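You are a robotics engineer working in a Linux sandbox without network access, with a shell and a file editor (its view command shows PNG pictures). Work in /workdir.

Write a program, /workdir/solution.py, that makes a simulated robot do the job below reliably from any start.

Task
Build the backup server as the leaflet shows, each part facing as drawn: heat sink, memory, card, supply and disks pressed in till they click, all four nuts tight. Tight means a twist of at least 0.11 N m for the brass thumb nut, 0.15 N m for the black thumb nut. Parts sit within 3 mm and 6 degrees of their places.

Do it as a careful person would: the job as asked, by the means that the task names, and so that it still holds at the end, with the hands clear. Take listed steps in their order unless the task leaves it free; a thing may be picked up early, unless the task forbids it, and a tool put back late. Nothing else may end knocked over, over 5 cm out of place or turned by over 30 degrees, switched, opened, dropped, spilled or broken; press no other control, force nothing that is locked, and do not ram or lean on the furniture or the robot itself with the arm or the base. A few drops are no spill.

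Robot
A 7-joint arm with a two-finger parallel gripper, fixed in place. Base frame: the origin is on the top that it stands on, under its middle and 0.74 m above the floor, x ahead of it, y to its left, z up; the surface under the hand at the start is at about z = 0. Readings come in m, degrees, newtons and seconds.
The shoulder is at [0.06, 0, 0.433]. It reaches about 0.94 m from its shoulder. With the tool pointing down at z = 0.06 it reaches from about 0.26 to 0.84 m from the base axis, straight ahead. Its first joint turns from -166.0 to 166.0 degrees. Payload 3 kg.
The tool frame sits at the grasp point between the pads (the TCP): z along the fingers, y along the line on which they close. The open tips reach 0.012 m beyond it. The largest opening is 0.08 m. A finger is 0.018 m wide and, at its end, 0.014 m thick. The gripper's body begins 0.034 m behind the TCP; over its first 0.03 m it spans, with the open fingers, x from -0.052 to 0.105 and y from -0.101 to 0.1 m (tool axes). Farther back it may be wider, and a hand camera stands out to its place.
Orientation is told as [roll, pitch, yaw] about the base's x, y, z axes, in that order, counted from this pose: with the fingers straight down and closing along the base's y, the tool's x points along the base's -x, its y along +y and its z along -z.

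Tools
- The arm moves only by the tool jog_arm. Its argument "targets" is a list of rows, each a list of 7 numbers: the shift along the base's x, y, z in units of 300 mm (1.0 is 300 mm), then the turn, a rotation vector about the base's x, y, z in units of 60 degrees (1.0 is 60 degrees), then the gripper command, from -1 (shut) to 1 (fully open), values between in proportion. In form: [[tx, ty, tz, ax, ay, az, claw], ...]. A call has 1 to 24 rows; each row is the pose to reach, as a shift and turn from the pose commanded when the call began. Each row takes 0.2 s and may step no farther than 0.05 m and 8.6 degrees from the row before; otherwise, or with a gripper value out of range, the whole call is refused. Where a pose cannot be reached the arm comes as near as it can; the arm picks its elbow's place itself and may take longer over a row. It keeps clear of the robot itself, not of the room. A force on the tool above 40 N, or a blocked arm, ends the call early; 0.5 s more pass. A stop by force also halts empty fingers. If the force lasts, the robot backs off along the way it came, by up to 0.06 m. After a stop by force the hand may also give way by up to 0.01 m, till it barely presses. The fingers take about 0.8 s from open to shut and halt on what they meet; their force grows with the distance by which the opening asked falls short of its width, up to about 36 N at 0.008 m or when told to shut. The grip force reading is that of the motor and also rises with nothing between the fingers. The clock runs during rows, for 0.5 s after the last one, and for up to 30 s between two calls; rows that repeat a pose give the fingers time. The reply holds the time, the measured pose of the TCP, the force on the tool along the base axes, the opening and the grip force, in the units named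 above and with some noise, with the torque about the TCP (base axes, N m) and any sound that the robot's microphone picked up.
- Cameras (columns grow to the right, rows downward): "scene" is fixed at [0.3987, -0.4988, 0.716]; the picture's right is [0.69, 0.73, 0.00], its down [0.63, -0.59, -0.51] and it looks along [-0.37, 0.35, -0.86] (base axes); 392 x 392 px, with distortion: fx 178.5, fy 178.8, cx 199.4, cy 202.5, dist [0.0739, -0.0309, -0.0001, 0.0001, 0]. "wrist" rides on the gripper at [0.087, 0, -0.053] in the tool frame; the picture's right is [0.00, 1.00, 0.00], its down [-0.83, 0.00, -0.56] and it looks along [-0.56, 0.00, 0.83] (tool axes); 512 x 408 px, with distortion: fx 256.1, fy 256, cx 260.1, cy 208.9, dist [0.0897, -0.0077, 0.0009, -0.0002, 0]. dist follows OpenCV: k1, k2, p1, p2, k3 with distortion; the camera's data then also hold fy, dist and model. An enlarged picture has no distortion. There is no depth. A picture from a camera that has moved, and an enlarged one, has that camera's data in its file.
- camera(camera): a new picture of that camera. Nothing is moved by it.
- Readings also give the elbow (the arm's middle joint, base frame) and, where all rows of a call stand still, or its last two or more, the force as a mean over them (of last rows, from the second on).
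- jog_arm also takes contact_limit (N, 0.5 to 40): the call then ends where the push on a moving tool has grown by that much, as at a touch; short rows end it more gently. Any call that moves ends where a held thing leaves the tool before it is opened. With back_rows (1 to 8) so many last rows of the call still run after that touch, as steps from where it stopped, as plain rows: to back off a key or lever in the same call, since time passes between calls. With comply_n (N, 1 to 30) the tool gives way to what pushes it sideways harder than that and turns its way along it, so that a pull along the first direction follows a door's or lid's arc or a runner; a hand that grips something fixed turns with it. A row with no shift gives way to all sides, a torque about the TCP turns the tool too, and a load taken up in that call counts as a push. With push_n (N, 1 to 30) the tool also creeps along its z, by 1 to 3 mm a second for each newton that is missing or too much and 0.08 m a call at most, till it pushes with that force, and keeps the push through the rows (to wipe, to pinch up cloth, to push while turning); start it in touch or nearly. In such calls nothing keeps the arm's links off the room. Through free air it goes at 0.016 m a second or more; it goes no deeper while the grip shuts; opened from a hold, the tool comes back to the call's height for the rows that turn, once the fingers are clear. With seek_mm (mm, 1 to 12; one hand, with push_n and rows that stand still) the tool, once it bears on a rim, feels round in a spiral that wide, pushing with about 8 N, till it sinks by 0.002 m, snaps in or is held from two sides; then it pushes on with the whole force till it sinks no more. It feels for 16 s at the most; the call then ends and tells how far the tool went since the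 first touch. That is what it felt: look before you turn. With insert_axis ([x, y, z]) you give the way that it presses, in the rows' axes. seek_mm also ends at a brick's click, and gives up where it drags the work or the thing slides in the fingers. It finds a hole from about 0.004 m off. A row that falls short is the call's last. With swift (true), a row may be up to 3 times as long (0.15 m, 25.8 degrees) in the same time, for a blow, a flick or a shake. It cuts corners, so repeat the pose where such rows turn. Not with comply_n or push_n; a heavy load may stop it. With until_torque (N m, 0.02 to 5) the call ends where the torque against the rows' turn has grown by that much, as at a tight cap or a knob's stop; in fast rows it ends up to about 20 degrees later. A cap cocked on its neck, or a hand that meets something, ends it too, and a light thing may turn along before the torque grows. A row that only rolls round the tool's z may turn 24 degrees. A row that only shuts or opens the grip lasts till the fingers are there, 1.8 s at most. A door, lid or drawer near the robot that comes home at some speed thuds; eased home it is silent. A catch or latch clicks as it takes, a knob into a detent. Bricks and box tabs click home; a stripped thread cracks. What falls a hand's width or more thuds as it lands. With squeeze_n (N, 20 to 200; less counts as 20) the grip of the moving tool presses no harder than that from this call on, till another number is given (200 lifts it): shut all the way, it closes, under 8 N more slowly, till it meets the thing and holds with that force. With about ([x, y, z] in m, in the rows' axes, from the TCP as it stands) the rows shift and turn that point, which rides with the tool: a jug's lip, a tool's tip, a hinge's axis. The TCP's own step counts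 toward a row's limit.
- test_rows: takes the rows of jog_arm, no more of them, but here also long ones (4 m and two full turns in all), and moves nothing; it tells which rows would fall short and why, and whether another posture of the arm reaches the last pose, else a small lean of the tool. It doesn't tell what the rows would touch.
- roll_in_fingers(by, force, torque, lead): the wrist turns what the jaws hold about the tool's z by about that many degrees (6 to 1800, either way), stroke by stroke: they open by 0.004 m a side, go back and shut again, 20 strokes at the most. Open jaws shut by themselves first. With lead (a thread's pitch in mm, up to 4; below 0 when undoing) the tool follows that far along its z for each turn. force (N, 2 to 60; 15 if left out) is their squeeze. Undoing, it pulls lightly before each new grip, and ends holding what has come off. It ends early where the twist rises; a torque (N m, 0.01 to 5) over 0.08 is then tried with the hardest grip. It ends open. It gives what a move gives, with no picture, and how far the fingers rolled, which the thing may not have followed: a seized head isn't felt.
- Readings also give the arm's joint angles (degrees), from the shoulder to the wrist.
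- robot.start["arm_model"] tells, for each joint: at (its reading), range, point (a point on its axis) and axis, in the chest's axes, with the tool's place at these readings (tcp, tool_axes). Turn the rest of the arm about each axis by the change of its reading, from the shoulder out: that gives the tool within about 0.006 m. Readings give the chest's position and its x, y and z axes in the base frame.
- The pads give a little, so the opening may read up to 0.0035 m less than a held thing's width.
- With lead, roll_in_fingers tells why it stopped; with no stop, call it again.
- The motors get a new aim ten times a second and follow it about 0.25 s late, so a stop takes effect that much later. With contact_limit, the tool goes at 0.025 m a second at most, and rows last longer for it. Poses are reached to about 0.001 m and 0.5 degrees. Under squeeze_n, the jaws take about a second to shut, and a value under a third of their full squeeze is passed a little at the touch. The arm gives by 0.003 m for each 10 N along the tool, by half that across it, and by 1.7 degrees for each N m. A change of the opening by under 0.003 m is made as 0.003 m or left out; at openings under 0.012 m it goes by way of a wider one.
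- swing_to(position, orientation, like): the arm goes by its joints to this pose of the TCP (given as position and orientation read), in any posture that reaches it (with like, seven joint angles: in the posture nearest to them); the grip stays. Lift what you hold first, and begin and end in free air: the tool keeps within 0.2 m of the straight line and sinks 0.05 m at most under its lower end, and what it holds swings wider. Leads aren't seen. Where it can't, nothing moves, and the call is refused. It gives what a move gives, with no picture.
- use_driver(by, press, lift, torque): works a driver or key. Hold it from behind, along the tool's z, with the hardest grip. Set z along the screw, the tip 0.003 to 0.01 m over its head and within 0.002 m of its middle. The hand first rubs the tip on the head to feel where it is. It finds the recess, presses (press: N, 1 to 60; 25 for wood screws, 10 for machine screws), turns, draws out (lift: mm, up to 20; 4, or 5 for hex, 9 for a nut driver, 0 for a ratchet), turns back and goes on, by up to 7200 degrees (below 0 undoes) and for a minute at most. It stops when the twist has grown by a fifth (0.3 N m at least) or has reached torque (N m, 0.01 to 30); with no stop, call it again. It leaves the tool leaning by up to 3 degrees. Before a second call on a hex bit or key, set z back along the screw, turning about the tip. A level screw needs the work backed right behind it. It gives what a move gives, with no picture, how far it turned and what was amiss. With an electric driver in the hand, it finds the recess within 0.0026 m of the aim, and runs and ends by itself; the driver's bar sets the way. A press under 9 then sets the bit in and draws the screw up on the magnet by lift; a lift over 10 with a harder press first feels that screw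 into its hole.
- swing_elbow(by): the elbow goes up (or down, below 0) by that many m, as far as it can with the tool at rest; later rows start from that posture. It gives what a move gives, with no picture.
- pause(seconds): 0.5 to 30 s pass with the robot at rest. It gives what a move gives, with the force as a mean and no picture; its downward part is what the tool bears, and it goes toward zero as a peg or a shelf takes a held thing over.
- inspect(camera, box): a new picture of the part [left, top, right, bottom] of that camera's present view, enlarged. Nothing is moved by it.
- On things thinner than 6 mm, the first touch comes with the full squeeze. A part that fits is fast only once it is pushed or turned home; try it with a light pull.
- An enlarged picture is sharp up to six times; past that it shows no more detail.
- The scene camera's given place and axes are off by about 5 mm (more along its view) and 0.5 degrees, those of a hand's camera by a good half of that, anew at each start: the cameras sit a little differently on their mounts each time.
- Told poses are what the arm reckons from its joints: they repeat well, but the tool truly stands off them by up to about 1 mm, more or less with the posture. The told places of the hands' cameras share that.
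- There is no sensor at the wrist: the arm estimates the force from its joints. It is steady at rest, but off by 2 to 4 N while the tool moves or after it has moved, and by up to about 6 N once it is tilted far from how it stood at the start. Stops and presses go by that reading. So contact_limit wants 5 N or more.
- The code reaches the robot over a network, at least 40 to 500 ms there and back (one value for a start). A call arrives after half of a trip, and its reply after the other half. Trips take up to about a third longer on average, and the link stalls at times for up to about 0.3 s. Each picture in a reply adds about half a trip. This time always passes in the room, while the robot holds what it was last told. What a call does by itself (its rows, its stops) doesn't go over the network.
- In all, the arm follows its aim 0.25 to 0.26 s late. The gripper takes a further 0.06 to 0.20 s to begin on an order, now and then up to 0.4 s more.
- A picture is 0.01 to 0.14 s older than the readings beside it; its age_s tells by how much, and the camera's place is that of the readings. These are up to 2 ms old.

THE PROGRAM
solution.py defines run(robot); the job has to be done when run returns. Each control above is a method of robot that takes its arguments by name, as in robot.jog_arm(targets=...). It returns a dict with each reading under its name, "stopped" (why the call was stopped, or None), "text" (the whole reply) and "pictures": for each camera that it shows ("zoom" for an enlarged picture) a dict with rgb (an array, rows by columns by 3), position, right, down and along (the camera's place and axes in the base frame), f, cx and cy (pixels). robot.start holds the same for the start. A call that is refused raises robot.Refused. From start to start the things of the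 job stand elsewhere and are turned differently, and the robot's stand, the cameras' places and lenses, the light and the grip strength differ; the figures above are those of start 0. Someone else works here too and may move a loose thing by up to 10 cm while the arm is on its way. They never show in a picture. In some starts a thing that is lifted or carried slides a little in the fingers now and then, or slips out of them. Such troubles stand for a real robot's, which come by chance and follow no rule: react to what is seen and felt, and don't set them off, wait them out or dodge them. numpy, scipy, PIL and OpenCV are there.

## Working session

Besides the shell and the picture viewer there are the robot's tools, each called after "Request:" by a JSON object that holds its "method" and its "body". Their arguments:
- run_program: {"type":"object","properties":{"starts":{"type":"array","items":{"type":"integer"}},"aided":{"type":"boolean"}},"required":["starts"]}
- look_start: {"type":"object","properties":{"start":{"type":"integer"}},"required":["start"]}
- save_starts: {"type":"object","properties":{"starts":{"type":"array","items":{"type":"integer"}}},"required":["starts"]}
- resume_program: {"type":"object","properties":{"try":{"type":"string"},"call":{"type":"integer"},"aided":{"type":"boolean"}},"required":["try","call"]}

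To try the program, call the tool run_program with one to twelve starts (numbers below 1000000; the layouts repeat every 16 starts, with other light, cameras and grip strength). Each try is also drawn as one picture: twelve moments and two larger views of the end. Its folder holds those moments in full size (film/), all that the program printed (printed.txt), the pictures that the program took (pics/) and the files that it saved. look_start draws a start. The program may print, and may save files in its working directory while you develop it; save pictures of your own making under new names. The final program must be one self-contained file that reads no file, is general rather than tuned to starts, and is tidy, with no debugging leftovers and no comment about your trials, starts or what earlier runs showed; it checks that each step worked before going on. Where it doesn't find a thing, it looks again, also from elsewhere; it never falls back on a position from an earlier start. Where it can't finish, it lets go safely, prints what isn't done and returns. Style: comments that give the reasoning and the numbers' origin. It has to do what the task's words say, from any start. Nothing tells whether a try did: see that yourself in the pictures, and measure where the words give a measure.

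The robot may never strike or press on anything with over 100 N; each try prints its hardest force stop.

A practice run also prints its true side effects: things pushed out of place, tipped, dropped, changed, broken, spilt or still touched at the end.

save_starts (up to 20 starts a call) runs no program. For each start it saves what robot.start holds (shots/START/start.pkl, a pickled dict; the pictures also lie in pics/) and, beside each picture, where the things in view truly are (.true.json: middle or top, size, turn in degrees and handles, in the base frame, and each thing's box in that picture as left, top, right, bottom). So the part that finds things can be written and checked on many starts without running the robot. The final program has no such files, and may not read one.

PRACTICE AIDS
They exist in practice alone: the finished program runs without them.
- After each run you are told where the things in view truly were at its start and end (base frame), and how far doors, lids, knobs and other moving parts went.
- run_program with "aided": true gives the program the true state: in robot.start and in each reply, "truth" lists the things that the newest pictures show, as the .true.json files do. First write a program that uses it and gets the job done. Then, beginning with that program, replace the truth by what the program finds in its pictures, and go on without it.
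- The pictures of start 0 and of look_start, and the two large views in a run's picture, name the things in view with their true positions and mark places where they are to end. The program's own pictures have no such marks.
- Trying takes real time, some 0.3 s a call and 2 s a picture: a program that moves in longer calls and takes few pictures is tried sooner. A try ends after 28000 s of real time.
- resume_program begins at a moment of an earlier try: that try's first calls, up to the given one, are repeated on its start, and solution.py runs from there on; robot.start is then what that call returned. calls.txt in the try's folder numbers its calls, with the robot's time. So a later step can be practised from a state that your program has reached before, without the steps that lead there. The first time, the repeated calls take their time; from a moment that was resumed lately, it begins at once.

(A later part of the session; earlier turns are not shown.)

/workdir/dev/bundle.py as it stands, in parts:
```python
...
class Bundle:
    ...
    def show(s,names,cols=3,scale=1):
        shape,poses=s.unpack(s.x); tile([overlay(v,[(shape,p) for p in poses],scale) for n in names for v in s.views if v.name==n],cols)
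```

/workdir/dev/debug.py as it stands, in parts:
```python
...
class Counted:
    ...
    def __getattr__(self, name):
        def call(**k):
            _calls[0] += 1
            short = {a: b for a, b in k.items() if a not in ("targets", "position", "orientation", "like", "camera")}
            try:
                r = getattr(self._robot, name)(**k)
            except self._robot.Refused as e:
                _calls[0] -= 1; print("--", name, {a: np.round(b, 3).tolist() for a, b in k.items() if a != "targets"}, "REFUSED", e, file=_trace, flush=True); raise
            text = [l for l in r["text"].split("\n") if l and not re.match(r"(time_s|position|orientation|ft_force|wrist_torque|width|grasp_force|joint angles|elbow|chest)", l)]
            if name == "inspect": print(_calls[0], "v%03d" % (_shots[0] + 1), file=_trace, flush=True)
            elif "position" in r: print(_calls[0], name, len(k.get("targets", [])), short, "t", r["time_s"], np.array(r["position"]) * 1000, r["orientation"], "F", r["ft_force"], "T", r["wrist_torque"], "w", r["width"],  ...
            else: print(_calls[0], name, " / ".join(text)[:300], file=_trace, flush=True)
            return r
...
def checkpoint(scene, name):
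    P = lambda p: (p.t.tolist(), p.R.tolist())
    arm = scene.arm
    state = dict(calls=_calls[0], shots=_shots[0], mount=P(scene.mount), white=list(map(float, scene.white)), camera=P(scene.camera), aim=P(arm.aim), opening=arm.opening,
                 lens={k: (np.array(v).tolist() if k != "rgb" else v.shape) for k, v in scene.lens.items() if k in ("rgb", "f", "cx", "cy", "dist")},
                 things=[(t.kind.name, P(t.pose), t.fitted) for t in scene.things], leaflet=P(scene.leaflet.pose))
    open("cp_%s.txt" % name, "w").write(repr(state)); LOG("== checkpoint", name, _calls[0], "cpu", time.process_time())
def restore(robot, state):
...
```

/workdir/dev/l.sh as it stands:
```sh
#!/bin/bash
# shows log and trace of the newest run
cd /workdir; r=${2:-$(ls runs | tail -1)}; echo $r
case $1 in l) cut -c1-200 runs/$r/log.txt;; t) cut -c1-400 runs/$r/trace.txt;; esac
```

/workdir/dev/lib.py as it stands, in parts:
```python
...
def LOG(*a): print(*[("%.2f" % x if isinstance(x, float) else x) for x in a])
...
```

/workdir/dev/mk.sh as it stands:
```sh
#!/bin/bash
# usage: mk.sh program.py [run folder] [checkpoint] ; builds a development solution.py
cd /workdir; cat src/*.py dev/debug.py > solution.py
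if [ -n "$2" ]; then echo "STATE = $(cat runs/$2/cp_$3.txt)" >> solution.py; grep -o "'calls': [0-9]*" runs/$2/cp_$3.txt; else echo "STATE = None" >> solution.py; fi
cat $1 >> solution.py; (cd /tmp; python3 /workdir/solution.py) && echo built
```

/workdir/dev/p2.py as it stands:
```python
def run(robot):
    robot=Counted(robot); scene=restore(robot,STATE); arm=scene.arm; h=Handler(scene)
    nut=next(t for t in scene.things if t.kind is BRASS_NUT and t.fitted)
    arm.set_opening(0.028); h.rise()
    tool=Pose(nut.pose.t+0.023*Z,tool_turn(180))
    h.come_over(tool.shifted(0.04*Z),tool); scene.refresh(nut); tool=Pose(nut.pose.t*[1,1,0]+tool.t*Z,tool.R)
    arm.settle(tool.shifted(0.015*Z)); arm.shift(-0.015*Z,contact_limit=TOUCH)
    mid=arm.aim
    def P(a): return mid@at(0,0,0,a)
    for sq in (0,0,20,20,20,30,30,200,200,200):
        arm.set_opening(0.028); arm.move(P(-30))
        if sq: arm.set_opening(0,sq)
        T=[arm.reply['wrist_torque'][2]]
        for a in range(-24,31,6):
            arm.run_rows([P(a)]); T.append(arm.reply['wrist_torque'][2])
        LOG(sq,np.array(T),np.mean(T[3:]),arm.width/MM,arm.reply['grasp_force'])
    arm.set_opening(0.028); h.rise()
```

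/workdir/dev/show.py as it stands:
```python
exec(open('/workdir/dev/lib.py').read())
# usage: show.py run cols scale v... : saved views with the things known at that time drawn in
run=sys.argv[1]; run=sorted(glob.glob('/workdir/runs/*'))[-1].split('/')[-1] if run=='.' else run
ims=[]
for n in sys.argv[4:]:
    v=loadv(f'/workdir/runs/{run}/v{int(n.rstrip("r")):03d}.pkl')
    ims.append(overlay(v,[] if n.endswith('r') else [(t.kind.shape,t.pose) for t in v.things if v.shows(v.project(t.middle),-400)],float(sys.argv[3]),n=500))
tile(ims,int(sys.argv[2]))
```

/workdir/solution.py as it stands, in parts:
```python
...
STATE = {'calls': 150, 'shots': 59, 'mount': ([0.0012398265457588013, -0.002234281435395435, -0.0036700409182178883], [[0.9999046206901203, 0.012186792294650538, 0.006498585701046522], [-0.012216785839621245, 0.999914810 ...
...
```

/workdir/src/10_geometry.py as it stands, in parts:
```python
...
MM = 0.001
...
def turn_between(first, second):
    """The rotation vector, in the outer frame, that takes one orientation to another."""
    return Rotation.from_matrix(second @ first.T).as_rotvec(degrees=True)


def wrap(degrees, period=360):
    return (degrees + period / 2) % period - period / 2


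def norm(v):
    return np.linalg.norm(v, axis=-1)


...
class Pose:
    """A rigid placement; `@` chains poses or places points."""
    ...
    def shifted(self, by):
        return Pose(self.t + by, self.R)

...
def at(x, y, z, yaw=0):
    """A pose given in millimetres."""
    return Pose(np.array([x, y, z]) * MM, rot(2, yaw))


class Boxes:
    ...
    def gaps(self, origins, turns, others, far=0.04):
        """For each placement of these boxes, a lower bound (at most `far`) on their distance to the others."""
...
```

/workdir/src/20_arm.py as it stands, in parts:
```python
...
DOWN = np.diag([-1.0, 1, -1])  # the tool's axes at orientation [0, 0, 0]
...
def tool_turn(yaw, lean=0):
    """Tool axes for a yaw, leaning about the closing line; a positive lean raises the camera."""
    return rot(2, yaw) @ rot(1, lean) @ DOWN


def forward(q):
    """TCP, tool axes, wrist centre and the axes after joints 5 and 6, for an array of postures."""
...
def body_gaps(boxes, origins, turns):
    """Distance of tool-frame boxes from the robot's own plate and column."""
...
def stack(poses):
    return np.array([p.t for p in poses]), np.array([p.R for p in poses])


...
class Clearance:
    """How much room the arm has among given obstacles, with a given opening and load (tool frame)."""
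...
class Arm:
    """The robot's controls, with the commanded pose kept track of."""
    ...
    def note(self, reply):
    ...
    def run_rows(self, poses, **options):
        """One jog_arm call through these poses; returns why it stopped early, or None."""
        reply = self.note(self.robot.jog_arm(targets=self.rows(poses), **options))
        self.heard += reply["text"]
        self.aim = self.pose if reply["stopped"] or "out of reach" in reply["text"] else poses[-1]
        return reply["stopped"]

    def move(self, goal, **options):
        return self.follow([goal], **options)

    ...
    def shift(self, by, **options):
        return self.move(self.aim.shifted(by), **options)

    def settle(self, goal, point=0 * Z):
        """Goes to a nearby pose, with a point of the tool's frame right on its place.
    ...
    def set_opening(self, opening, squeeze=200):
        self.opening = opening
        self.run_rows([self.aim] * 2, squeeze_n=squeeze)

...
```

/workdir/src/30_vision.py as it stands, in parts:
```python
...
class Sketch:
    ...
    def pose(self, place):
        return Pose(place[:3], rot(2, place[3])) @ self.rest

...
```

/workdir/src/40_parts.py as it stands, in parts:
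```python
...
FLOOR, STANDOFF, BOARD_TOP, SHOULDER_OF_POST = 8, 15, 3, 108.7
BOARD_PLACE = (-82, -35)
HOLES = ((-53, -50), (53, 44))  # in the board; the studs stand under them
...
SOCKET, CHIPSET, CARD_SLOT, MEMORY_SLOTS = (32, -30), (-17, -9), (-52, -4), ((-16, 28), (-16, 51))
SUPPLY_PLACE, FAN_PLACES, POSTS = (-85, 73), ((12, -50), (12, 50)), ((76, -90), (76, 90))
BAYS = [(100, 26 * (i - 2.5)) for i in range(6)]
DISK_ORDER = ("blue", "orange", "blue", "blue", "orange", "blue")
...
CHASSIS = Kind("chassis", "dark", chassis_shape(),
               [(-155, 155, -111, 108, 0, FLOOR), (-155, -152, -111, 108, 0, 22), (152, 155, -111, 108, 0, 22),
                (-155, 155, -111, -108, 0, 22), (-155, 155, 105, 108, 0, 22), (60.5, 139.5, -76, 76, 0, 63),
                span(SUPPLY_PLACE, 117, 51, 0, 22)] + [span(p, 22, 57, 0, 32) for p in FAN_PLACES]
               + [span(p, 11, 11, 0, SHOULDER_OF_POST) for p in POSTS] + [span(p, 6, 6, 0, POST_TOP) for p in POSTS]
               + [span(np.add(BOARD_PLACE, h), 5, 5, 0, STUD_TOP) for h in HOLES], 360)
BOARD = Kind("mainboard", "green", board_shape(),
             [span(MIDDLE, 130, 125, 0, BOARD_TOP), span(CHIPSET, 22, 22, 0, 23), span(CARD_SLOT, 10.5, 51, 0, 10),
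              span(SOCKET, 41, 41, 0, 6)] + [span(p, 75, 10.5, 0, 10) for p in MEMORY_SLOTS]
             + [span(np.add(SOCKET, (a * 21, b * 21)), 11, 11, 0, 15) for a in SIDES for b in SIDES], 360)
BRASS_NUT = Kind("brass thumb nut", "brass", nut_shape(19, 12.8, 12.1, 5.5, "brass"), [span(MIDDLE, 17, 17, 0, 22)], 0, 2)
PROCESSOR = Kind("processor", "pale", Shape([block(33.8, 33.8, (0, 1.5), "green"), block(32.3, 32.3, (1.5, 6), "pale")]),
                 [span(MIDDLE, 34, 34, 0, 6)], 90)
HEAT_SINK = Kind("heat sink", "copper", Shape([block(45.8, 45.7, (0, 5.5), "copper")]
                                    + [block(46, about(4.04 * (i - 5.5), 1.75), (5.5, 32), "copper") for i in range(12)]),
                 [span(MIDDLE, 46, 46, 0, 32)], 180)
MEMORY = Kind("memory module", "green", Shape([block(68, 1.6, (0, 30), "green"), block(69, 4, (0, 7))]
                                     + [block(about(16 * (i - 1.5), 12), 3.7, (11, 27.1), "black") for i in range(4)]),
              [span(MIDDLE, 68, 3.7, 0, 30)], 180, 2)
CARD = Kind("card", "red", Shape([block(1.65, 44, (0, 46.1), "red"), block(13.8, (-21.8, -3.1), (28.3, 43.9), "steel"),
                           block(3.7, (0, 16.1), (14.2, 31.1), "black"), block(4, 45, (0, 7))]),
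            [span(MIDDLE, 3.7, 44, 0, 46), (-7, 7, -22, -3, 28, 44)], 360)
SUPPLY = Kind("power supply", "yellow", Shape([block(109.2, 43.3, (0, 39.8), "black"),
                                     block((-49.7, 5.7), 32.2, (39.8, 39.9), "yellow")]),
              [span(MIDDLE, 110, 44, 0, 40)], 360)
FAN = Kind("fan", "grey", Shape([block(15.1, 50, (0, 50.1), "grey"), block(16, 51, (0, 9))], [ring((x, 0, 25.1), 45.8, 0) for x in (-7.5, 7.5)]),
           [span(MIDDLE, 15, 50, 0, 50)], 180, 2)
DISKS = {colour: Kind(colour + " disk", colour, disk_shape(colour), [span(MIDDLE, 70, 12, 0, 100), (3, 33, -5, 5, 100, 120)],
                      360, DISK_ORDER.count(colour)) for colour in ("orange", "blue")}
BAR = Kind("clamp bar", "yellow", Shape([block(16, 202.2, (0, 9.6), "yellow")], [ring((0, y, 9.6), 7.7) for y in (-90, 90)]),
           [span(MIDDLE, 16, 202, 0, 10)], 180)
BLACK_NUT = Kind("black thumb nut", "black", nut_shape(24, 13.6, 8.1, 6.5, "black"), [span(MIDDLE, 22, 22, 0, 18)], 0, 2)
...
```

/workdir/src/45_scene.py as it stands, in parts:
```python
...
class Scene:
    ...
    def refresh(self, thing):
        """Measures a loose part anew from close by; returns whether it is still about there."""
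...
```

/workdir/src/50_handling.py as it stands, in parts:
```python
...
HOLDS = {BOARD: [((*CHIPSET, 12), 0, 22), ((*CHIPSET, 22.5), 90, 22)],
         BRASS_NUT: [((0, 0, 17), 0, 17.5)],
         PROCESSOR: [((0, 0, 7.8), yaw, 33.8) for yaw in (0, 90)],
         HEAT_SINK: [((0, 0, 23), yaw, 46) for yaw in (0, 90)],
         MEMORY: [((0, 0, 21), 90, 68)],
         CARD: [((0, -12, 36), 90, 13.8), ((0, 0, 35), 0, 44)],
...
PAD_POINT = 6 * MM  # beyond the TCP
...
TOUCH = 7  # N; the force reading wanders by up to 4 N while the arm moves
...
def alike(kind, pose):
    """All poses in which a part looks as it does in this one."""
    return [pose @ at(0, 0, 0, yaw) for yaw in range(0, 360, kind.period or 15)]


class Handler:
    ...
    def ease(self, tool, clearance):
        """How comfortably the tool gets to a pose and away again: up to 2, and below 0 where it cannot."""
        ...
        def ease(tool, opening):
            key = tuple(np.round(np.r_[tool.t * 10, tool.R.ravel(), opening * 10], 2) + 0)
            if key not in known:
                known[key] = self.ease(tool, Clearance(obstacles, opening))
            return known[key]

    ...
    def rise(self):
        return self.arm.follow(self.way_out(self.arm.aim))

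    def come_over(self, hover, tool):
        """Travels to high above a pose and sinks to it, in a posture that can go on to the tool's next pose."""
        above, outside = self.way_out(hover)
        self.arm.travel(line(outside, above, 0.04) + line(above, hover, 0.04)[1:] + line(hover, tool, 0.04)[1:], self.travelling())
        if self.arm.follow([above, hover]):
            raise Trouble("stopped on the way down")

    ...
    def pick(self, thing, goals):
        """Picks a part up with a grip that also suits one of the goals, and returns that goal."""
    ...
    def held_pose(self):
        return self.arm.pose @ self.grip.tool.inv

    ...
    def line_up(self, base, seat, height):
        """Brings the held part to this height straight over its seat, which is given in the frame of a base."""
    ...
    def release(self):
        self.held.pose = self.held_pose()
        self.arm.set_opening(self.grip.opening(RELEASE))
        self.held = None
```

```bash
cd /workdir
cat > src/60_building.py <<'EOF'
# ---------------------------------------------------------------------------------------------------------------------
# Building, in the leaflet's order
# ---------------------------------------------------------------------------------------------------------------------

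PITCH = {BRASS_NUT: 0.8 * MM, BLACK_NUT: 1 * MM}  # M5 and M6


class Step:
    """A part's seat in the frame of its base, and how far above that the part first meets the rim or stud (mm)."""

    def __init__(self, kind, base, place, height, entry, clicks=False):
        self.kind, self.base, self.seat, self.entry, self.clicks = kind, base, at(*place, height), entry * MM, clicks
        self.thing = None


def leaflet_steps():
    studs = [np.add(BOARD_PLACE, hole) for hole in HOLES]
    return ([Step(BOARD, CHASSIS, BOARD_PLACE, STANDOFF, 15)]
            + [Step(BRASS_NUT, CHASSIS, stud, STANDOFF + BOARD_TOP, 12) for stud in studs]
            + [Step(PROCESSOR, BOARD, SOCKET, BOARD_TOP, 12), Step(HEAT_SINK, BOARD, SOCKET, BOARD_TOP + 6, 6, True)]
            + [Step(MEMORY, BOARD, slot, BOARD_TOP, 7, True) for slot in MEMORY_SLOTS]
            + [Step(CARD, BOARD, CARD_SLOT, BOARD_TOP, 7, True), Step(SUPPLY, CHASSIS, SUPPLY_PLACE, FLOOR, 14, True)]
            + [Step(FAN, CHASSIS, place, FLOOR, 24) for place in FAN_PLACES]
            + [Step(DISKS[colour], CHASSIS, bay, FLOOR, 55, True) for colour, bay in zip(DISK_ORDER, BAYS)]
            + [Step(BAR, CHASSIS, (POSTS[0][0], 0), SHOULDER_OF_POST, 22.3)]
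            + [Step(BLACK_NUT, CHASSIS, post, SHOULDER_OF_POST + 9.6, 12.7) for post in POSTS])


class Builder(Handler):
    def base(self, step):
        return next(thing for thing in self.scene.things if thing.kind is step.base)

    def stroke_range(self, tool, opening, obstacles):
        """How far (degrees) the hand has room to roll back and forth about its z, up to 60 each way."""
        clearance, limits = Clearance(obstacles, opening), []
        for side in (-1, 1):
            poses = [tool @ at(0, 0, 0, side * angle) for angle in range(0, 61, 2)]
            free = (np.minimum(clearance.moving.gaps(*stack(poses), obstacles), body_gaps(clearance.moving, *stack(poses))) > 0.001)
            limits.append(side * 2 * (np.argmin(np.r_[free, False]) - 1))
        return limits

    def tighten(self, step):
        arm, scene, nut = self.arm, self.scene, step.thing
        point, _, width = HOLDS[nut.kind][0]
        opening, obstacles = (width + 7) * MM, scene.obstacles(nut)
        centre = nut.pose.t + point[2] * MM * Z + PAD_POINT * Z
        options = []
        for yaw in range(0, 360, 5):
            tool = Pose(centre, tool_turn(yaw))
            back, forth = self.stroke_range(tool, opening, obstacles)
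            if min(-back, forth) > 8:
                options.append((min(-back, forth) - norm(turn_between(arm.aim.R, tool.R)) / 30, tool))
        options.sort(key=lambda option: -option[0])
        tool = next(tool for _, tool in options if self.ease(tool, Clearance(obstacles, opening)) > 0)
        arm.set_opening(opening)
        self.come_over(tool.shifted(0.04 * Z), tool)
        scene.refresh(nut)
        tool = Pose(nut.pose.t * [1, 1, 0] + centre * Z, tool.R)
        arm.settle(tool.shifted(0.015 * Z))
        arm.shift(tool.t - arm.pose.t, contact_limit=TOUCH)
        tool = arm.aim
        back, forth = self.stroke_range(tool, opening, obstacles)
        most, least = arm.reply["joints allow a turn about the tool's z of"]
        back, forth = max(back, least), min(forth, most)
        way = (nut.pose.t - (self.base(step).pose @ step.seat).t)[2]
        LOG("tighten", back, forth, way / MM)
        turned, stops = 0, []
        while turned < way / PITCH[nut.kind] * 360 + 900 and sum(stops[-4:]) < 3:
            level = tool.shifted(-min(turned / 360 * PITCH[nut.kind], way) * Z)
            angles = np.linspace(back, forth, 2 + int((forth - back) / 20))
            now = wrap(-turn_between(tool.R, arm.aim.R)[2])
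            arm.opening = opening
            rows = arm.rows([arm.aim] + [level @ at(0, 0, 0, a) for a in np.linspace(now, back, len(angles))[1:]] + [level @ at(0, 0, 0, back)])
            arm.opening = 0
            arm.note(arm.robot.jog_arm(targets=rows + arm.rows([level @ at(0, 0, 0, back)])))
            arm.aim = level @ at(0, 0, 0, back)
            before, twist = arm.pose, arm.reply["wrist_torque"][2]
            stopped = arm.run_rows([level.shifted(-0.5 * MM * Z) @ at(0, 0, 0, a) for a in angles[1:]], until_torque=0.25)
            turned -= turn_between(before.R, arm.pose.R)[2]
            stops.append(bool(stopped))
            LOG("   ", round(turned), twist, arm.reply["wrist_torque"][2], arm.force, arm.width / MM, bool(stopped))
        arm.set_opening(opening)
        arm.move(level)
        arm.shift(0.04 * Z)
        nut.pose = self.base(step).pose @ step.seat
        scene.refresh(nut)
        self.rise()

    def put_in(self, step):
        arm, scene, base = self.arm, self.scene, self.base(step)
        thing = step.thing = next(t for t in scene.things if t.kind is step.kind and not t.fitted)
        goal = self.pick(thing, alike(step.kind, base.pose @ step.seat))
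        there = self.line_up(base, base.pose.inv @ goal, step.entry + 0.004)
        arm.heard = ""
        stopped = arm.shift(-(step.entry + 0.006) * Z, contact_limit=TOUCH, step=0.002 if step.entry < 0.03 else 0.004)
        LOG("  lowered", bool(stopped), (self.held_pose().t - there.t) / MM, arm.force)
        if step.clicks:
            for push in (12, 20, 28):
                arm.run_rows([arm.aim] * 6, push_n=push)
                arm.aim = arm.pose
                LOG("  pushed", push, (self.held_pose().t - there.t) / MM, arm.force, [l for l in arm.reply["text"].split("\n") if "click" in l])
            arm.shift(0.001 * Z)
        self.release()
        thing.pose, thing.fitted = there, True
        arm.move(arm.aim @ Pose(-0.05 * Z))
        scene.refresh(thing)
        LOG("  seated", (there.inv @ thing.pose).t / MM, turn_between(there.R, thing.pose.R))
        self.rise()
EOF
cat > dev/p3.py <<'EOF'
def run(robot):
    robot=Counted(robot); scene=restore(robot,STATE); arm=scene.arm; b=Builder(scene)
    steps=leaflet_steps(); arm.set_opening(0.028); b.rise()
    steps[1].thing=next(t for t in scene.things if t.kind is BRASS_NUT and not t.fitted); steps[1].thing.fitted=True
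    b.tighten(steps[1]); checkpoint(scene,'nuts')
    for i,step in enumerate(steps):
        if i<3: continue
        b.put_in(step)
        if step.kind in PITCH: b.tighten(step)
        checkpoint(scene,str(i))
EOF
dev/mk.sh dev/p3.py 021_start3 on
```

```text
'calls': 150
built
```

Request:
{"method": "resume_program", "body": {"try": "021_start3", "call": 150}}

```text
start 3: the program crashed; ended at 842 s after 345 calls; force stops 0; side effects: bs fan0 is still touched; picture: runs/024_start3/film.png
truly, at the start (base frame, m): server chassis middle [0.298, -0.046, 0.065], turned -90.0 degrees; mainboard middle [0.353, 0.343, 0.02], turned -89.0 degrees; processor middle [0.197, 0.369, 0.019], turned -89.0 degrees; cooling fan middle [0.275, -0.255, 0.033], turned -90.0 degrees; cooling fan middle [0.275, -0.31, 0.033], turned -90.0 degrees; clamp bar middle [0.325, -0.468, 0.013], turned -90.0 degrees; brass thumb nut middle [0.195, 0.234, 0.019], turned -89.0 degrees; brass thumb nut middle [0.197, 0.184, 0.019], turned -89.0 degrees; heat sink middle [0.199, 0.299, 0.024], turned -89.0 degrees; memory module middle [0.401, 0.204, 0.023], turned -89.0 degrees; memory module middle [0.351, 0.203, 0.023], turned -89.0 degrees; network card middle [0.286, 0.201, 0.031], turned -89.0 degrees; power supply middle [0.187, -0.298, 0.028], turned -90.0 degrees; hard disk middle [0.391, -0.275, 0.068], turned -90.0 degrees; hard disk middle [0.345, -0.275, 0.068], turned -90.0 degrees; hard disk middle [0.437, -0.275, 0.068], turned -90.0 degrees
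truly, at the end (base frame, m): server chassis middle [0.297, -0.047, 0.065], turned -89.0 degrees; mainboard middle [0.263, 0.035, 0.027], turned -89.0 degrees; cooling fan middle [0.541, 0.011, 0.264], turned -82.0 degrees; cooling fan middle [0.249, -0.06, 0.033], turned 91.0 degrees; clamp bar middle [0.325, -0.468, 0.013], turned -90.0 degrees; brass thumb nut middle [0.308, -0.018, 0.029], turned -101.0 degrees; brass thumb nut middle [0.212, 0.087, 0.029], turned -129.0 degrees; heat sink middle [0.233, 0.002, 0.04], turned -89.0 degrees; memory module middle [0.291, 0.051, 0.033], turned -89.0 degrees; memory module middle [0.314, 0.051, 0.033], turned -90.0 degrees; network card middle [0.258, 0.087, 0.041], turned -89.0 degrees; power supply middle [0.371, 0.039, 0.028], turned -89.0 degrees; hard disk middle [0.391, -0.275, 0.068], turned -90.0 degrees; hard disk middle [0.345, -0.275, 0.068], turned -90.0 degrees; hard disk middle [0.437, -0.275, 0.068], turned -90.0 degrees; hard disk middle [0.437, -0.38, 0.068], turned -90.0 degrees
Traceback (most recent call last):
  File "solution.py", line 1607, in run
    b.put_in(step)
    ~~~~~~~~^^^^^^
  File "solution.py", line 1529, in put_in
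    there = self.line_up(base, base.pose.inv @ goal, step.entry + 0.004)
  File "solution.py", line 1427, in line_up
    self.come_over(tool.shifted((height + 0.008) * Z), tool)
    ~~~~~~~~~~~~~~^^^^^^^^^^^^^^^^^^^^^^^^^^^^^^^^^^^^^^^^^^
  File "solution.py", line 1366, in come_over
    self.arm.travel(line(outside, above, 0.04) + line(above, hover, 0.04)[1:] + line(hover, tool, 0.04)[1:], self.travelling())
    ~~~~~~~~~~~~~~~^^^^^^^^^^^^^^^^^^^^^^^^^^^^^^^^^^^^^^^^^^^^^^^^^^^^^^^^^^^^^^^^^^^^^^^^^^^^^^^^^^^^^^^^^^^^^^^^^^^^^^^^^^^^
  File "solution.py", line 437, in travel
    raise Trouble("found no clear way to " + np.array2string(poses[0].t, precision=3))
<run_path>.Trouble: found no clear way to [ 0.35  -0.056  0.13 ]
```

```bash
cd /workdir && dev/l.sh l | grep -v "settle\|flat" | awk '!/^     *[0-9]/ || /True/ || NR%6==0'
```

```text
024_start3
  refresh v060 [0.74] [214.01  87.73  23.36] -14.56 0.25
tighten -20 20 5.34
    121 -0.01 -0.02 [-1.   1.7  5.2] 17.20 False
    361 -0.06 -0.06 [ 0.1  2.3 -0.4] 16.60 False
    603 -0.09 -0.18 [1.6 0.5 0.8] 16.60 False
    845 0.02 -0.10 [-0.9 -0.3  2.6] 17.20 False
    1087 -0.07 -0.04 [-2.1  1.8  2.8] 16.60 False
    1329 -0.16 0.01 [-3.6 -3.6  0.3] 16.60 False
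    1570 -0.03 -0.10 [-0.7  0.   1.9] 17.00 False
    1811 -0.06 -0.01 [ 2.9 -2.6  3.8] 16.40 False
    2052 -0.12 -0.10 [1.3 1.1 3.5] 17.00 False
    2202 -0.17 -0.21 [-0.8  1.7  0. ] 16.40 True
    2208 -0.03 0.06 [-0.7  0.3  0.9] 16.60 True
    2213 -0.14 -0.29 [-1.4 -2.1 -0.5] 16.60 True
  refresh v061 [0.7] [213.66  86.42  18.79] -90.36 0.27
== checkpoint nuts 278 cpu 1.90
choose processor 3.97 cost 0.45 width 33.80 140
  refresh v062 [0.72] [196.49 368.05  15.23] 1.75 0.74
pick processor off plan [ 4.86 -2.15  4.37] [-1.32 -3.53  0.59]
  gripped 31.60 [-0.38 -0.21 -0.42]
  load v063 0.75 [ 1.74 -1.07  1.57] [-0.27 -1.32  0.78]
  base v064 0.68 [-0.35 -1.71  0.02] [-0.05  0.01  0.09]
  lowered True [0.36 0.26 1.  ] [-0.5  0.4  0.1]
  refresh v065 [0.73] [236.9    2.46  22.97] 0.05 3.82
  seated [2.94 1.49 4.45] [ 0.58 -4.   -0.82]
== checkpoint 3 305 cpu 3.32
choose heat sink 5.10 cost 0.65 width 46.00 16
  refresh v066 [0.87] [199.18 298.13   8.45] 91.72 0.30
pick heat sink off plan [ 2.61 -0.28 -1.09] [-0.03 -0.27  0.  ]
  gripped 45.60 [-0.21  0.52  0.08]
  load v067 0.87 [-0.02 -0.17 -0.03] [ 0.01 -0.22  0.15]
  base v068 0.68 [-0.26 -1.44 -0.06] [-0.01 -0.02  0.05]
  lowered True [ 0.07 -0.06  1.85] [ 0.1  2.4 -0.3]
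  pushed 12 [-0.03  0.08  0.25] [-0.04  0.42  7.87] []
  pushed 20 [-0.03  0.08  0.25] [ 0.29 -0.13 17.39] []
  pushed 28 [-0.03  0.08  0.25] [ 0.51 -0.48 25.71] []
  refresh v069 [0.89] [233.85   1.    25.  ] 90.79 0.18
  seated [-0.18  0.24  0.55] [ 0.01 -0.14 -0.06]
== checkpoint 4 330 cpu 4.39
choose memory module 6.00 cost 0.00 width 68.00 4
  refresh v070 [0.72] [401.25 202.74   8.48] 91.79 0.21
pick memory module off plan [ 1.02 -1.72  3.28] [ 0.11 -0.97  0.13]
  gripped 67.20 [ 0.27 -0.29  0.59]
  load v071 0.65 [-0.87 -0.48  0.15] [ 0.22 -0.12 -0.17]
  base v072 0.73 [-0.21 -1.85  0.11] [-0.03  0.03  0.08]
  lowered True [0.26 0.04 8.04] [-0.1  0.5  0.8]
  pushed 12 [ 0.36 -0.06  5.74] [ 0.62 -0.21  8.53] []
  pushed 20 [ 0.46 -0.06  3.24] [ 0.41 -1.25 17.03] []
  pushed 28 [ 0.16 -0.21 -0.45] [-0.27 -2.06 23.74] []
  refresh v073 [0.67] [291.32  49.66  18.46] 90.98 0.29
  seated [ 0.06  0.11 -0.06] [-0.01  0.    0.09]
== checkpoint 5 356 cpu 5.30
choose memory module 6.00 cost 0.00 width 68.00 4
  refresh v074 [0.71] [351.48 201.45   8.4 ] 91.88 0.12
pick memory module off plan [1.7  1.42 5.94] [-0.31  0.03  0.1 ]
  gripped 67.20 [0.24 0.18 0.33]
  load v075 0.63 [-0.42 -0.66  0.23] [ 0.07 -0.17 -0.07]
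  base v076 0.66 [-0.23 -2.03  0.01] [-0.01  0.06  0.04]
  lowered True [0.22 0.13 8.16] [-1.   0.4  0.9]
  pushed 12 [ 0.42 -0.02  5.56] [-1.46 -0.61  8.69] []
  pushed 20 [ 0.52 -0.02  3.16] [-1.34 -1.38 16.99] []
  pushed 28 [ 0.27  0.13 -0.44] [-1.13 -0.96 24.29] []
  refresh v077 [0.68] [314.42  49.8   18.49] 90.55 0.24
  seated [ 0.06 -0.02  0.16] [-0.02 -0.1  -0.29]
== checkpoint 6 382 cpu 6.17
choose card 6.00 cost 0.00 width 13.80 4
  refresh v078 [0.76, 0.53] [286.73 200.16   8.99] -88.14 0.61
pick card off plan [ 2.63 -0.51  2.69] [-0.2   1.01  0.05]
  gripped 13.20 [ 0.04  0.2  -0.42]
  load v079 0.81 [-0.12 -0.64 -0.19] [-0.89  0.88  0.22]
  base v080 0.67 [ 0.11 -1.3  -0.01] [ 0.   -0.06  0.08]
  lowered True [-0.81 -0.17  5.61] [-1.   1.2  3.1]
  pushed 12 [-0.44  0.13  4.33] [-2.59  1.98  9.41] []
  pushed 20 [-0.86 -0.19  2.55] [-3.14  2.34 17.54] []
  pushed 28 [-0.57 -0.1  -0.59] [-1.6   0.85 24.84] []
  refresh v081 [0.78, 0.51] [259.4   85.62  19.23] -88.96 0.37
  seated [0.08 0.14 0.61] [-0.2   0.19  0.15]
== checkpoint 7 410 cpu 7.18
choose power supply 5.90 cost 0.00 width 43.30 4
  refresh v082 [0.79, 0.17] [ 186.07 -298.02    8.08] -89.62 0.46
pick power supply off plan [ 0.1  -0.55 -2.63] [ 0.01 -0.4   0.  ]
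  gripped 44.00 [-0.35  0.25 -0.69]
  load v083 0.79 [ 0.7  -0.46 -0.26] [-0.55 -0.05  0.05]
  base v084 0.41 [ 1.46 -2.29  0.21] [-0.15  0.15  0.07]
  lowered True [-0.13 -0.06  1.61] [-0.4  1.7 -0.4]
  pushed 12 [-0.36 -0.01  0.11] [0.19 2.09 7.03] []
  pushed 20 [-0.4  -0.22 -0.19] [-1.68  2.31 16.35] []
  pushed 28 [-0.3  -0.22 -0.19] [-2.88  2.94 24.16] []
  refresh v085 [0.85, 0.16] [371.15  39.13   8.35] -89.00 0.30
  seated [-0.45 -0.37  0.07] [ 0.16 -0.15  0.14]
== checkpoint 8 442 cpu 8.64
choose fan 4.58 cost 0.45 width 15.00 40
  refresh v086 [0.97] [ 273.74 -309.58    8.37] 90.38 0.08
pick fan off plan [-0.3  -0.92 -1.57] [-0.21 -0.1  -0.04]
  gripped 14.40 [ 0.12  0.41 -0.11]
  load v087 0.82 [ 0.58 -1.42  0.27] [-0.02  1.11  0.41]
  base v088 0.75 [ 0.4  -2.15  0.56] [0.14 0.09 0.17]
  lowered True [ 0.   -0.43  0.02] [0.8 0.9 1.8]
  refresh v089 [0.88] [250.12 -59.91   9.09] -88.84 0.29
  seated [0.1  0.73 0.21] [-0.12 -0.1   0.24]
== checkpoint 9 470 cpu 9.67
choose fan 5.63 cost 0.00 width 15.00 6
  refresh v090 [0.96] [ 274.08 -254.39    8.39] 90.42 0.09
pick fan off plan [ 0.3  -0.76 -1.34] [-0.17 -0.03 -0.  ]
  gripped 14.40 [ 1.25  0.25 -0.44]
```

```bash
cd /workdir && dev/l.sh t | grep -i "push_n" | cut -c1-60,150-420 | head -16; dev/l.sh t | grep -ci "click\|sound\|microph";  dev/l.sh t | tail -22 | cut -c1-260; python3 dev/show.py . 4 0.75 62r 63r 65r 69r
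```

```text
323 jog_arm 6 {'push_n': 12} t 609.2 [233.7   1.8  56.8] [-0-0.04, 0.42, 7.87] / roll: [50.0, -40.0] / heard: snap
324 jog_arm 6 {'push_n': 20} t 611.0 [233.7   1.8  56.8] [-0 [0.29, -0.13, 17.39] / roll: [50.0, -40.0]
325 jog_arm 6 {'push_n': 28} t 612.8 [233.7   1.8  56.8] [-00.51, -0.48, 25.71] / roll: [50.0, -40.0]
349 jog_arm 6 {'push_n': 12} t 645.0 [291.7  50.1  51.7] [0.0.62, -0.21, 8.53] / roll: [220.0, -190.0]
350 jog_arm 6 {'push_n': 20} t 646.8 [291.8  50.1  49.2] [0.[0.41, -1.25, 17.03] / roll: [220.0, -190.0]
351 jog_arm 6 {'push_n': 28} t 648.6 [291.5  50.   45.5] [0.[-0.27, -2.06, 23.74] / roll: [220.0, -190.0] / heard: snap
375 jog_arm 6 {'push_n': 12} t 677.5 [314.5  50.3  51. ] [-0: [-1.46, -0.61, 8.69] / roll: [240.0, -190.0]
376 jog_arm 6 {'push_n': 20} t 679.3 [314.6  50.3  48.6] [-0 [-1.34, -1.38, 16.99] / roll: [240.0, -190.0]
377 jog_arm 6 {'push_n': 28} t 681.1 [314.3  50.5  45. ] [0.1.13, -0.96, 24.29] / roll: [240.0, -190.0] / heard: snap
403 jog_arm 6 {'push_n': 12} t 712.4 [246.7  86.1  64.5] [0.-2.59, 1.98, 9.41] / roll: [50.0, -80.0]
404 jog_arm 6 {'push_n': 20} t 714.1 [246.2  85.8  62.7] [0.[-3.14, 2.34, 17.54] / roll: [50.0, -60.0]
405 jog_arm 6 {'push_n': 28} t 715.9 [247.   86.1  59.7] [0. [-1.6, 0.85, 24.84] / roll: [50.0, -60.0] / heard: snap
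435 jog_arm 6 {'push_n': 12} t 763.8 [371.4  39.5  40.9] [0.19, 2.09, 7.03] / roll: [180.0, -250.0] / heard: snap
436 jog_arm 6 {'push_n': 20} t 765.6 [371.3  39.4  40.6] [0.-1.68, 2.31, 16.35] / roll: [180.0, -250.0]
437 jog_arm 6 {'push_n': 28} t 767.4 [371.4  39.4  40.6] [0..88, 2.94, 24.16] / roll: [180.0, -250.0]
0
470 jog_arm 3 {} t 818.1 [250.4 -58.7 127.3] [0.9, 0.0, -179.2] F [-0.6, 0.8, -0.7] T [-0.07, -0.12, -0.04] w 0.0202 0.1  | mean force: [-0.79, 0.95, -0.63] / roll: [90.0, -50.0]
471 jog_arm 2 {'squeeze_n': 200} t 819.1 [250.4 -58.7 127.2] [0.9, 0.0, -179.2] F [-0.6, 0.8, -0.6] T [-0.06, -0.1, -0.03] w 0.0242 0.0  | mean force: [-0.63, 0.8, -0.64] / roll: [90.0, -50.0]
472 swing_to 0 {} t 820.6 [277.7 -68.4 198.9] [6.9, 9.1, -161.9] F [-0.9, -0.4, -0.5] T [0.08, -0.23, -0.07] w 0.0242 0.1 q [ 17  -6 -13 171 128  -7  37] | 
473 swing_to 0 {} t 823.7 [ 290.9 -232.5  146.3] [-0.7, -3.8, -29.2] F [0.3, 3.0, 0.5] T [-0.35, -0.02, -0.09] w 0.0242 0.1 q [-22  12  -9 164  59   2 -61] | 
474 swing_to 0 {} t 825.0 [ 273.3 -253.3  125.1] [0.3, 0.2, 0.4] F [1.2, 1.7, 0.4] T [-0.09, 0.14, -0.14] w 0.0242 0.1 q [-32  16  -7 162  43   3 -82] | 
475 test_rows every row is in reach
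476 jog_arm 4 {} t 826.5 [ 273.9 -253.4  105.8] [0.2, 0.2, 0.2] F [-0.9, 1.2, -0.5] T [-0.08, -0.13, -0.08] w 0.0242 0.0  | roll: [230.0, -210.0]
477 v090
478 jog_arm 5 {} t 828.4 [ 274.1 -253.7   74.3] [0.2, 0.2, 0.2] F [0.3, -0.6, -0.5] T [0.12, -0.13, -0.01] w 0.0242 0.0  | roll: [240.0, -220.0]
479 jog_arm 2 {} t 829.4 [ 273.7 -254.8   74.7] [0.2, 0.2, 0.2] F [0.3, 0.9, -1.1] T [-0.05, -0.19, -0.03] w 0.0242 0.1  | roll: [240.0, -220.0]
480 jog_arm 2 {} t 830.4 [ 273.7 -254.7   74.7] [0.2, 0.2, 0.2] F [0.2, 0.9, -1.2] T [-0.04, -0.19, -0.04] w 0.0242 0.1  | roll: [240.0, -220.0]
481 jog_arm 3 {'contact_limit': 7} t 832.0 [ 275.3 -254.1   53.9] [0.1, -0.2, 0.2] F [0.1, 0.3, 1.0] T [-0.02, -0.18, -0.05] w 0.0242 0.1  | roll: [250.0, -240.0]
482 jog_arm 2 {'squeeze_n': 200} t 833.2 [ 275.3 -254.1   53.9] [0.1, -0.2, 0.2] F [0.4, 0.2, 1.8] T [-0.03, -0.18, -0.04] w 0.0144 42.0  | mean force: [0.07, 0.36, 1.25] / roll: [250.0, -240.0]
483 jog_arm 6 {} t 835.0 [ 274.7 -254.3   79. ] [0.0, -0.2, 0.2] F [-0.5, -0.4, -0.2] T [0.01, -0.06, -0.04] w 0.0144 42.5  | roll: [240.0, -220.0]
484 jog_arm 5 {} t 836.6 [ 274.7 -254.4  128.8] [0.0, -0.2, 0.2] F [0.4, 0.2, -1.0] T [-0.02, -0.02, 0.04] w 0.0144 42.0  | mean force: [0.33, 0.37, -0.86] / roll: [220.0, -210.0]
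485 swing_to 0 {} t 838.2 [ 161.2 -354.9  198.7] [-30.7, -2.3, -27.9] F [1.5, 2.3, 1.1] T [-0.15, -0.03, 0.02] w 0.0142 42.2 q [-24  17 -22 164  64 -25 -81] | 
486 swing_to 0 {} t 840.3 [ 393.6 -256.7  243. ] [-6.5, -23.8, -30.5] F [-2.3, 1.2, -0.1] T [-0.01, -0.29, -0.02] w 0.0142 41.7 q [-45   5  24 154  83 -12 -74] | 
-- swing_to {'position': [0.363, 0.173, 0.268], 'orientation': [-23.068, -20.928, 106.046], 'like': [21.913, -17.499, 17.151, 168.362, 96.881, 13.469, -155.547]} REFUSED it found no way there; nothing moved
487 swing_to 0 {} t 841.9 [531.1   9.9 282. ] [2.7, -31.3, 7.4] F [-1.4, -1.9, -1.3] T [0.25, -0.36, -0.17] w 0.0142 42.1 q [-27   2  39 147  93   0 -90] | 
-- swing_to {'position': [0.35, -0.056, 0.13], 'orientation': [0.115, -0.182, 0.585], 'like': [-34.604, 25.774, 35.42, 148.266, 124.12, -17.571, -128.0]} REFUSED it found no way there; nothing moved
-- swing_to {'position': [0.35, -0.056, 0.13], 'orientation': [0.115, -0.182, 0.585], 'like': [-27.533, 24.818, 26.298, 145.365, 137.897, -15.908, -143.0]} REFUSED it found no way there; nothing moved
-- swing_to {'position': [0.35, -0.056, 0.13], 'orientation': [0.115, -0.182, 0.585], 'like': [-21.979, 24.469, 18.062, 143.121, 151.1, -15.126, -158.0]} REFUSED it found no way there; nothing moved
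```

View /tmp/m.png

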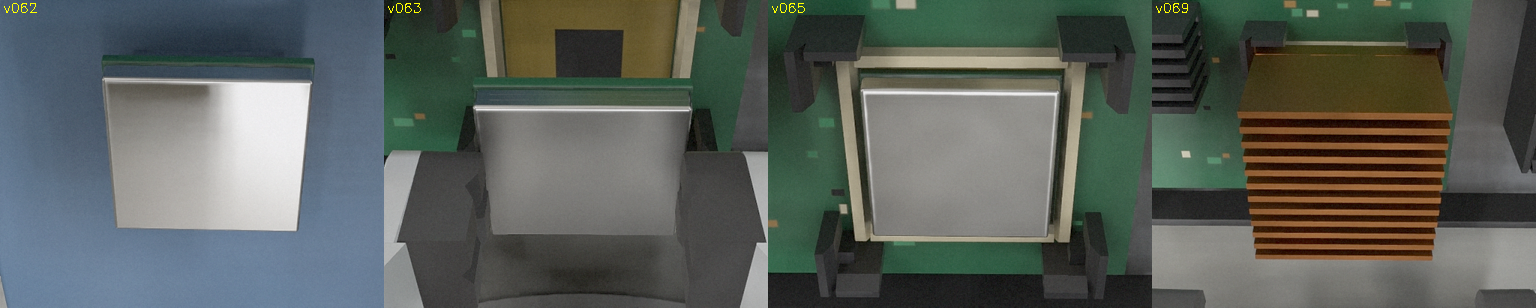

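```bash
cd /workdir && cat > dev/p2.py <<'EOF'
def run(robot):
    robot=Counted(robot); arm=Arm(robot); arm.opening=0
    def sw(q,tag=''):
        q=np.array(q,float); tcp,turns=forward(q[None])[:2]
        o=Rotation.from_matrix(turns[0]@DOWN).as_euler('xyz',degrees=True); q0=arm.q
        try: arm.note(robot.swing_to(position=tcp[0].tolist(),orientation=o.tolist(),like=q.tolist())); arm.aim=arm.pose; LOG('ok ',tag,q0.round(),q.round(),arm.q.round(),(tcp[0]/MM).round()); return True
        except robot.Refused as e: LOG('REF',tag,q0.round(),q.round(),(tcp[0]/MM).round(),e); return False
    goal=np.array([-34.604, 25.774, 35.42, 148.266, 124.12, -17.571, -128.0]); q0=arm.q.copy()
    LOG(robot.test_rows(targets=arm.rows([Pose([.35,-.056,.28],tool_turn(0)),Pose([.35,-.056,.13],tool_turn(0)),Pose([.35,-.056,.055],tool_turn(0))]))['text'])
    for s in np.linspace(0.1,1,10):
        if not sw(q0+(goal-q0)*s,'%.1f'%s): break
    LOG(robot.test_rows(targets=arm.rows([Pose([.35,-.056,.13],tool_turn(0)),Pose([.35,-.056,.055],tool_turn(0))]))['text'])
    arm.move(Pose([.35,-.056,.13],tool_turn(0))); LOG(arm.q,arm.pose.t)
    try: arm.note(robot.swing_to(position=[.35,-.056,.14],orientation=[0,0,0])); LOG(arm.q)
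    except robot.Refused as e: LOG(e)
EOF
dev/mk.sh dev/p2.py
```

```text
built
```

Request:
{"method": "resume_program", "body": {"try": "024_start3", "call": 487}}

```text
start 3: the program ran to its end; ended at 853 s after 14 calls; force stops 0; side effects: bs fan0 is still touched; picture: runs/025_start3/film.png
truly, at the start (base frame, m): server chassis middle [0.298, -0.046, 0.065], turned -90.0 degrees; mainboard middle [0.353, 0.343, 0.02], turned -89.0 degrees; processor middle [0.197, 0.369, 0.019], turned -89.0 degrees; cooling fan middle [0.275, -0.255, 0.033], turned -90.0 degrees; cooling fan middle [0.275, -0.31, 0.033], turned -90.0 degrees; clamp bar middle [0.325, -0.468, 0.013], turned -90.0 degrees; brass thumb nut middle [0.195, 0.234, 0.019], turned -89.0 degrees; brass thumb nut middle [0.197, 0.184, 0.019], turned -89.0 degrees; heat sink middle [0.199, 0.299, 0.024], turned -89.0 degrees; memory module middle [0.401, 0.204, 0.023], turned -89.0 degrees; memory module middle [0.351, 0.203, 0.023], turned -89.0 degrees; network card middle [0.286, 0.201, 0.031], turned -89.0 degrees; power supply middle [0.187, -0.298, 0.028], turned -90.0 degrees; hard disk middle [0.391, -0.275, 0.068], turned -90.0 degrees; hard disk middle [0.345, -0.275, 0.068], turned -90.0 degrees; hard disk middle [0.437, -0.275, 0.068], turned -90.0 degrees
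truly, at the end (base frame, m): server chassis middle [0.297, -0.047, 0.065], turned -89.0 degrees; mainboard middle [0.263, 0.034, 0.027], turned -89.0 degrees; cooling fan middle [0.349, -0.056, 0.119], turned -90.0 degrees; cooling fan middle [0.249, -0.059, 0.033], turned 90.0 degrees; clamp bar middle [0.325, -0.468, 0.013], turned -90.0 degrees; brass thumb nut middle [0.308, -0.018, 0.029], turned -101.0 degrees; brass thumb nut middle [0.212, 0.087, 0.029], turned -129.0 degrees; heat sink middle [0.233, 0.002, 0.04], turned -89.0 degrees; memory module middle [0.291, 0.051, 0.033], turned -89.0 degrees; memory module middle [0.314, 0.051, 0.033], turned -89.0 degrees; network card middle [0.258, 0.086, 0.041], turned -89.0 degrees; power supply middle [0.371, 0.039, 0.028], turned -89.0 degrees; hard disk middle [0.391, -0.275, 0.068], turned -90.0 degrees; hard disk middle [0.345, -0.275, 0.068], turned -90.0 degrees; hard disk middle [0.437, -0.275, 0.068], turned -90.0 degrees; hard disk middle [0.437, -0.38, 0.068], turned -90.0 degrees
```

```bash
cd /workdir && dev/l.sh l
```

```text
025_start3
every row is in reach
ok  0.1 [-27.   2.  39. 148.  91.  -0. -88.] [-28.   4.  38. 148.  94.  -2. -92.] [-28.   4.  38. 148.  93.  -2. -90.] [520.  -4. 263.]
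ok  0.2 [-28.   4.  38. 148.  93.  -2. -90.] [-29.   6.  38. 148.  98.  -4. -96.] [-28.   6.  37. 148.  98.  -4. -96.] [506. -16. 245.]
ok  0.3 [-28.   6.  37. 148.  98.  -4. -96.] [ -29.    9.   38.  148.  101.   -6. -100.] [ -31.    9.   40.  147.  102.   -6. -101.] [491. -26. 227.]
ok  0.4 [ -31.    9.   40.  147.  102.   -6. -101.] [ -30.   11.   37.  148.  104.   -7. -104.] [ -29.   11.   37.  148.  104.   -7. -103.] [475. -35. 210.]
ok  0.5 [ -29.   11.   37.  148.  104.   -7. -103.] [ -31.   14.   37.  148.  108.   -9. -108.] [ -32.   13.   38.  150.  101.   -9. -101.] [457. -43. 194.]
ok  0.6 [ -32.   13.   38.  150.  101.   -9. -101.] [ -32.   16.   37.  148.  111.  -11. -112.] [ -33.   16.   38.  150.  104.  -11. -104.] [437. -49. 178.]
ok  0.7 [ -33.   16.   38.  150.  104.  -11. -104.] [ -32.   19.   36.  148.  114.  -12. -116.] [ -34.   18.   38.  149.  111.  -12. -113.] [417. -53. 164.]
ok  0.8 [ -34.   18.   38.  149.  111.  -12. -113.] [ -33.   21.   36.  148.  117.  -14. -120.] [ -35.   21.   39.  150.  111.  -14. -112.] [395. -56. 151.]
ok  0.9 [ -35.   21.   39.  150.  111.  -14. -112.] [ -34.   23.   36.  148.  121.  -16. -124.] [ -36.   24.   38.  149.  118.  -16. -121.] [373. -57. 140.]
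ok  1.0 [ -36.   24.   38.  149.  118.  -16. -121.] [ -35.   26.   35.  148.  124.  -18. -128.] [ -34.   25.   34.  148.  125.  -17. -129.] [350. -56. 130.]
every row is in reach
[ -34.6   26.3   35.3  147.4  125.7  -18.6 -129.4] [ 0.35 -0.06  0.13]
[ -38.9   25.3   39.2  147.6  128.   -19.8 -132.4]
```

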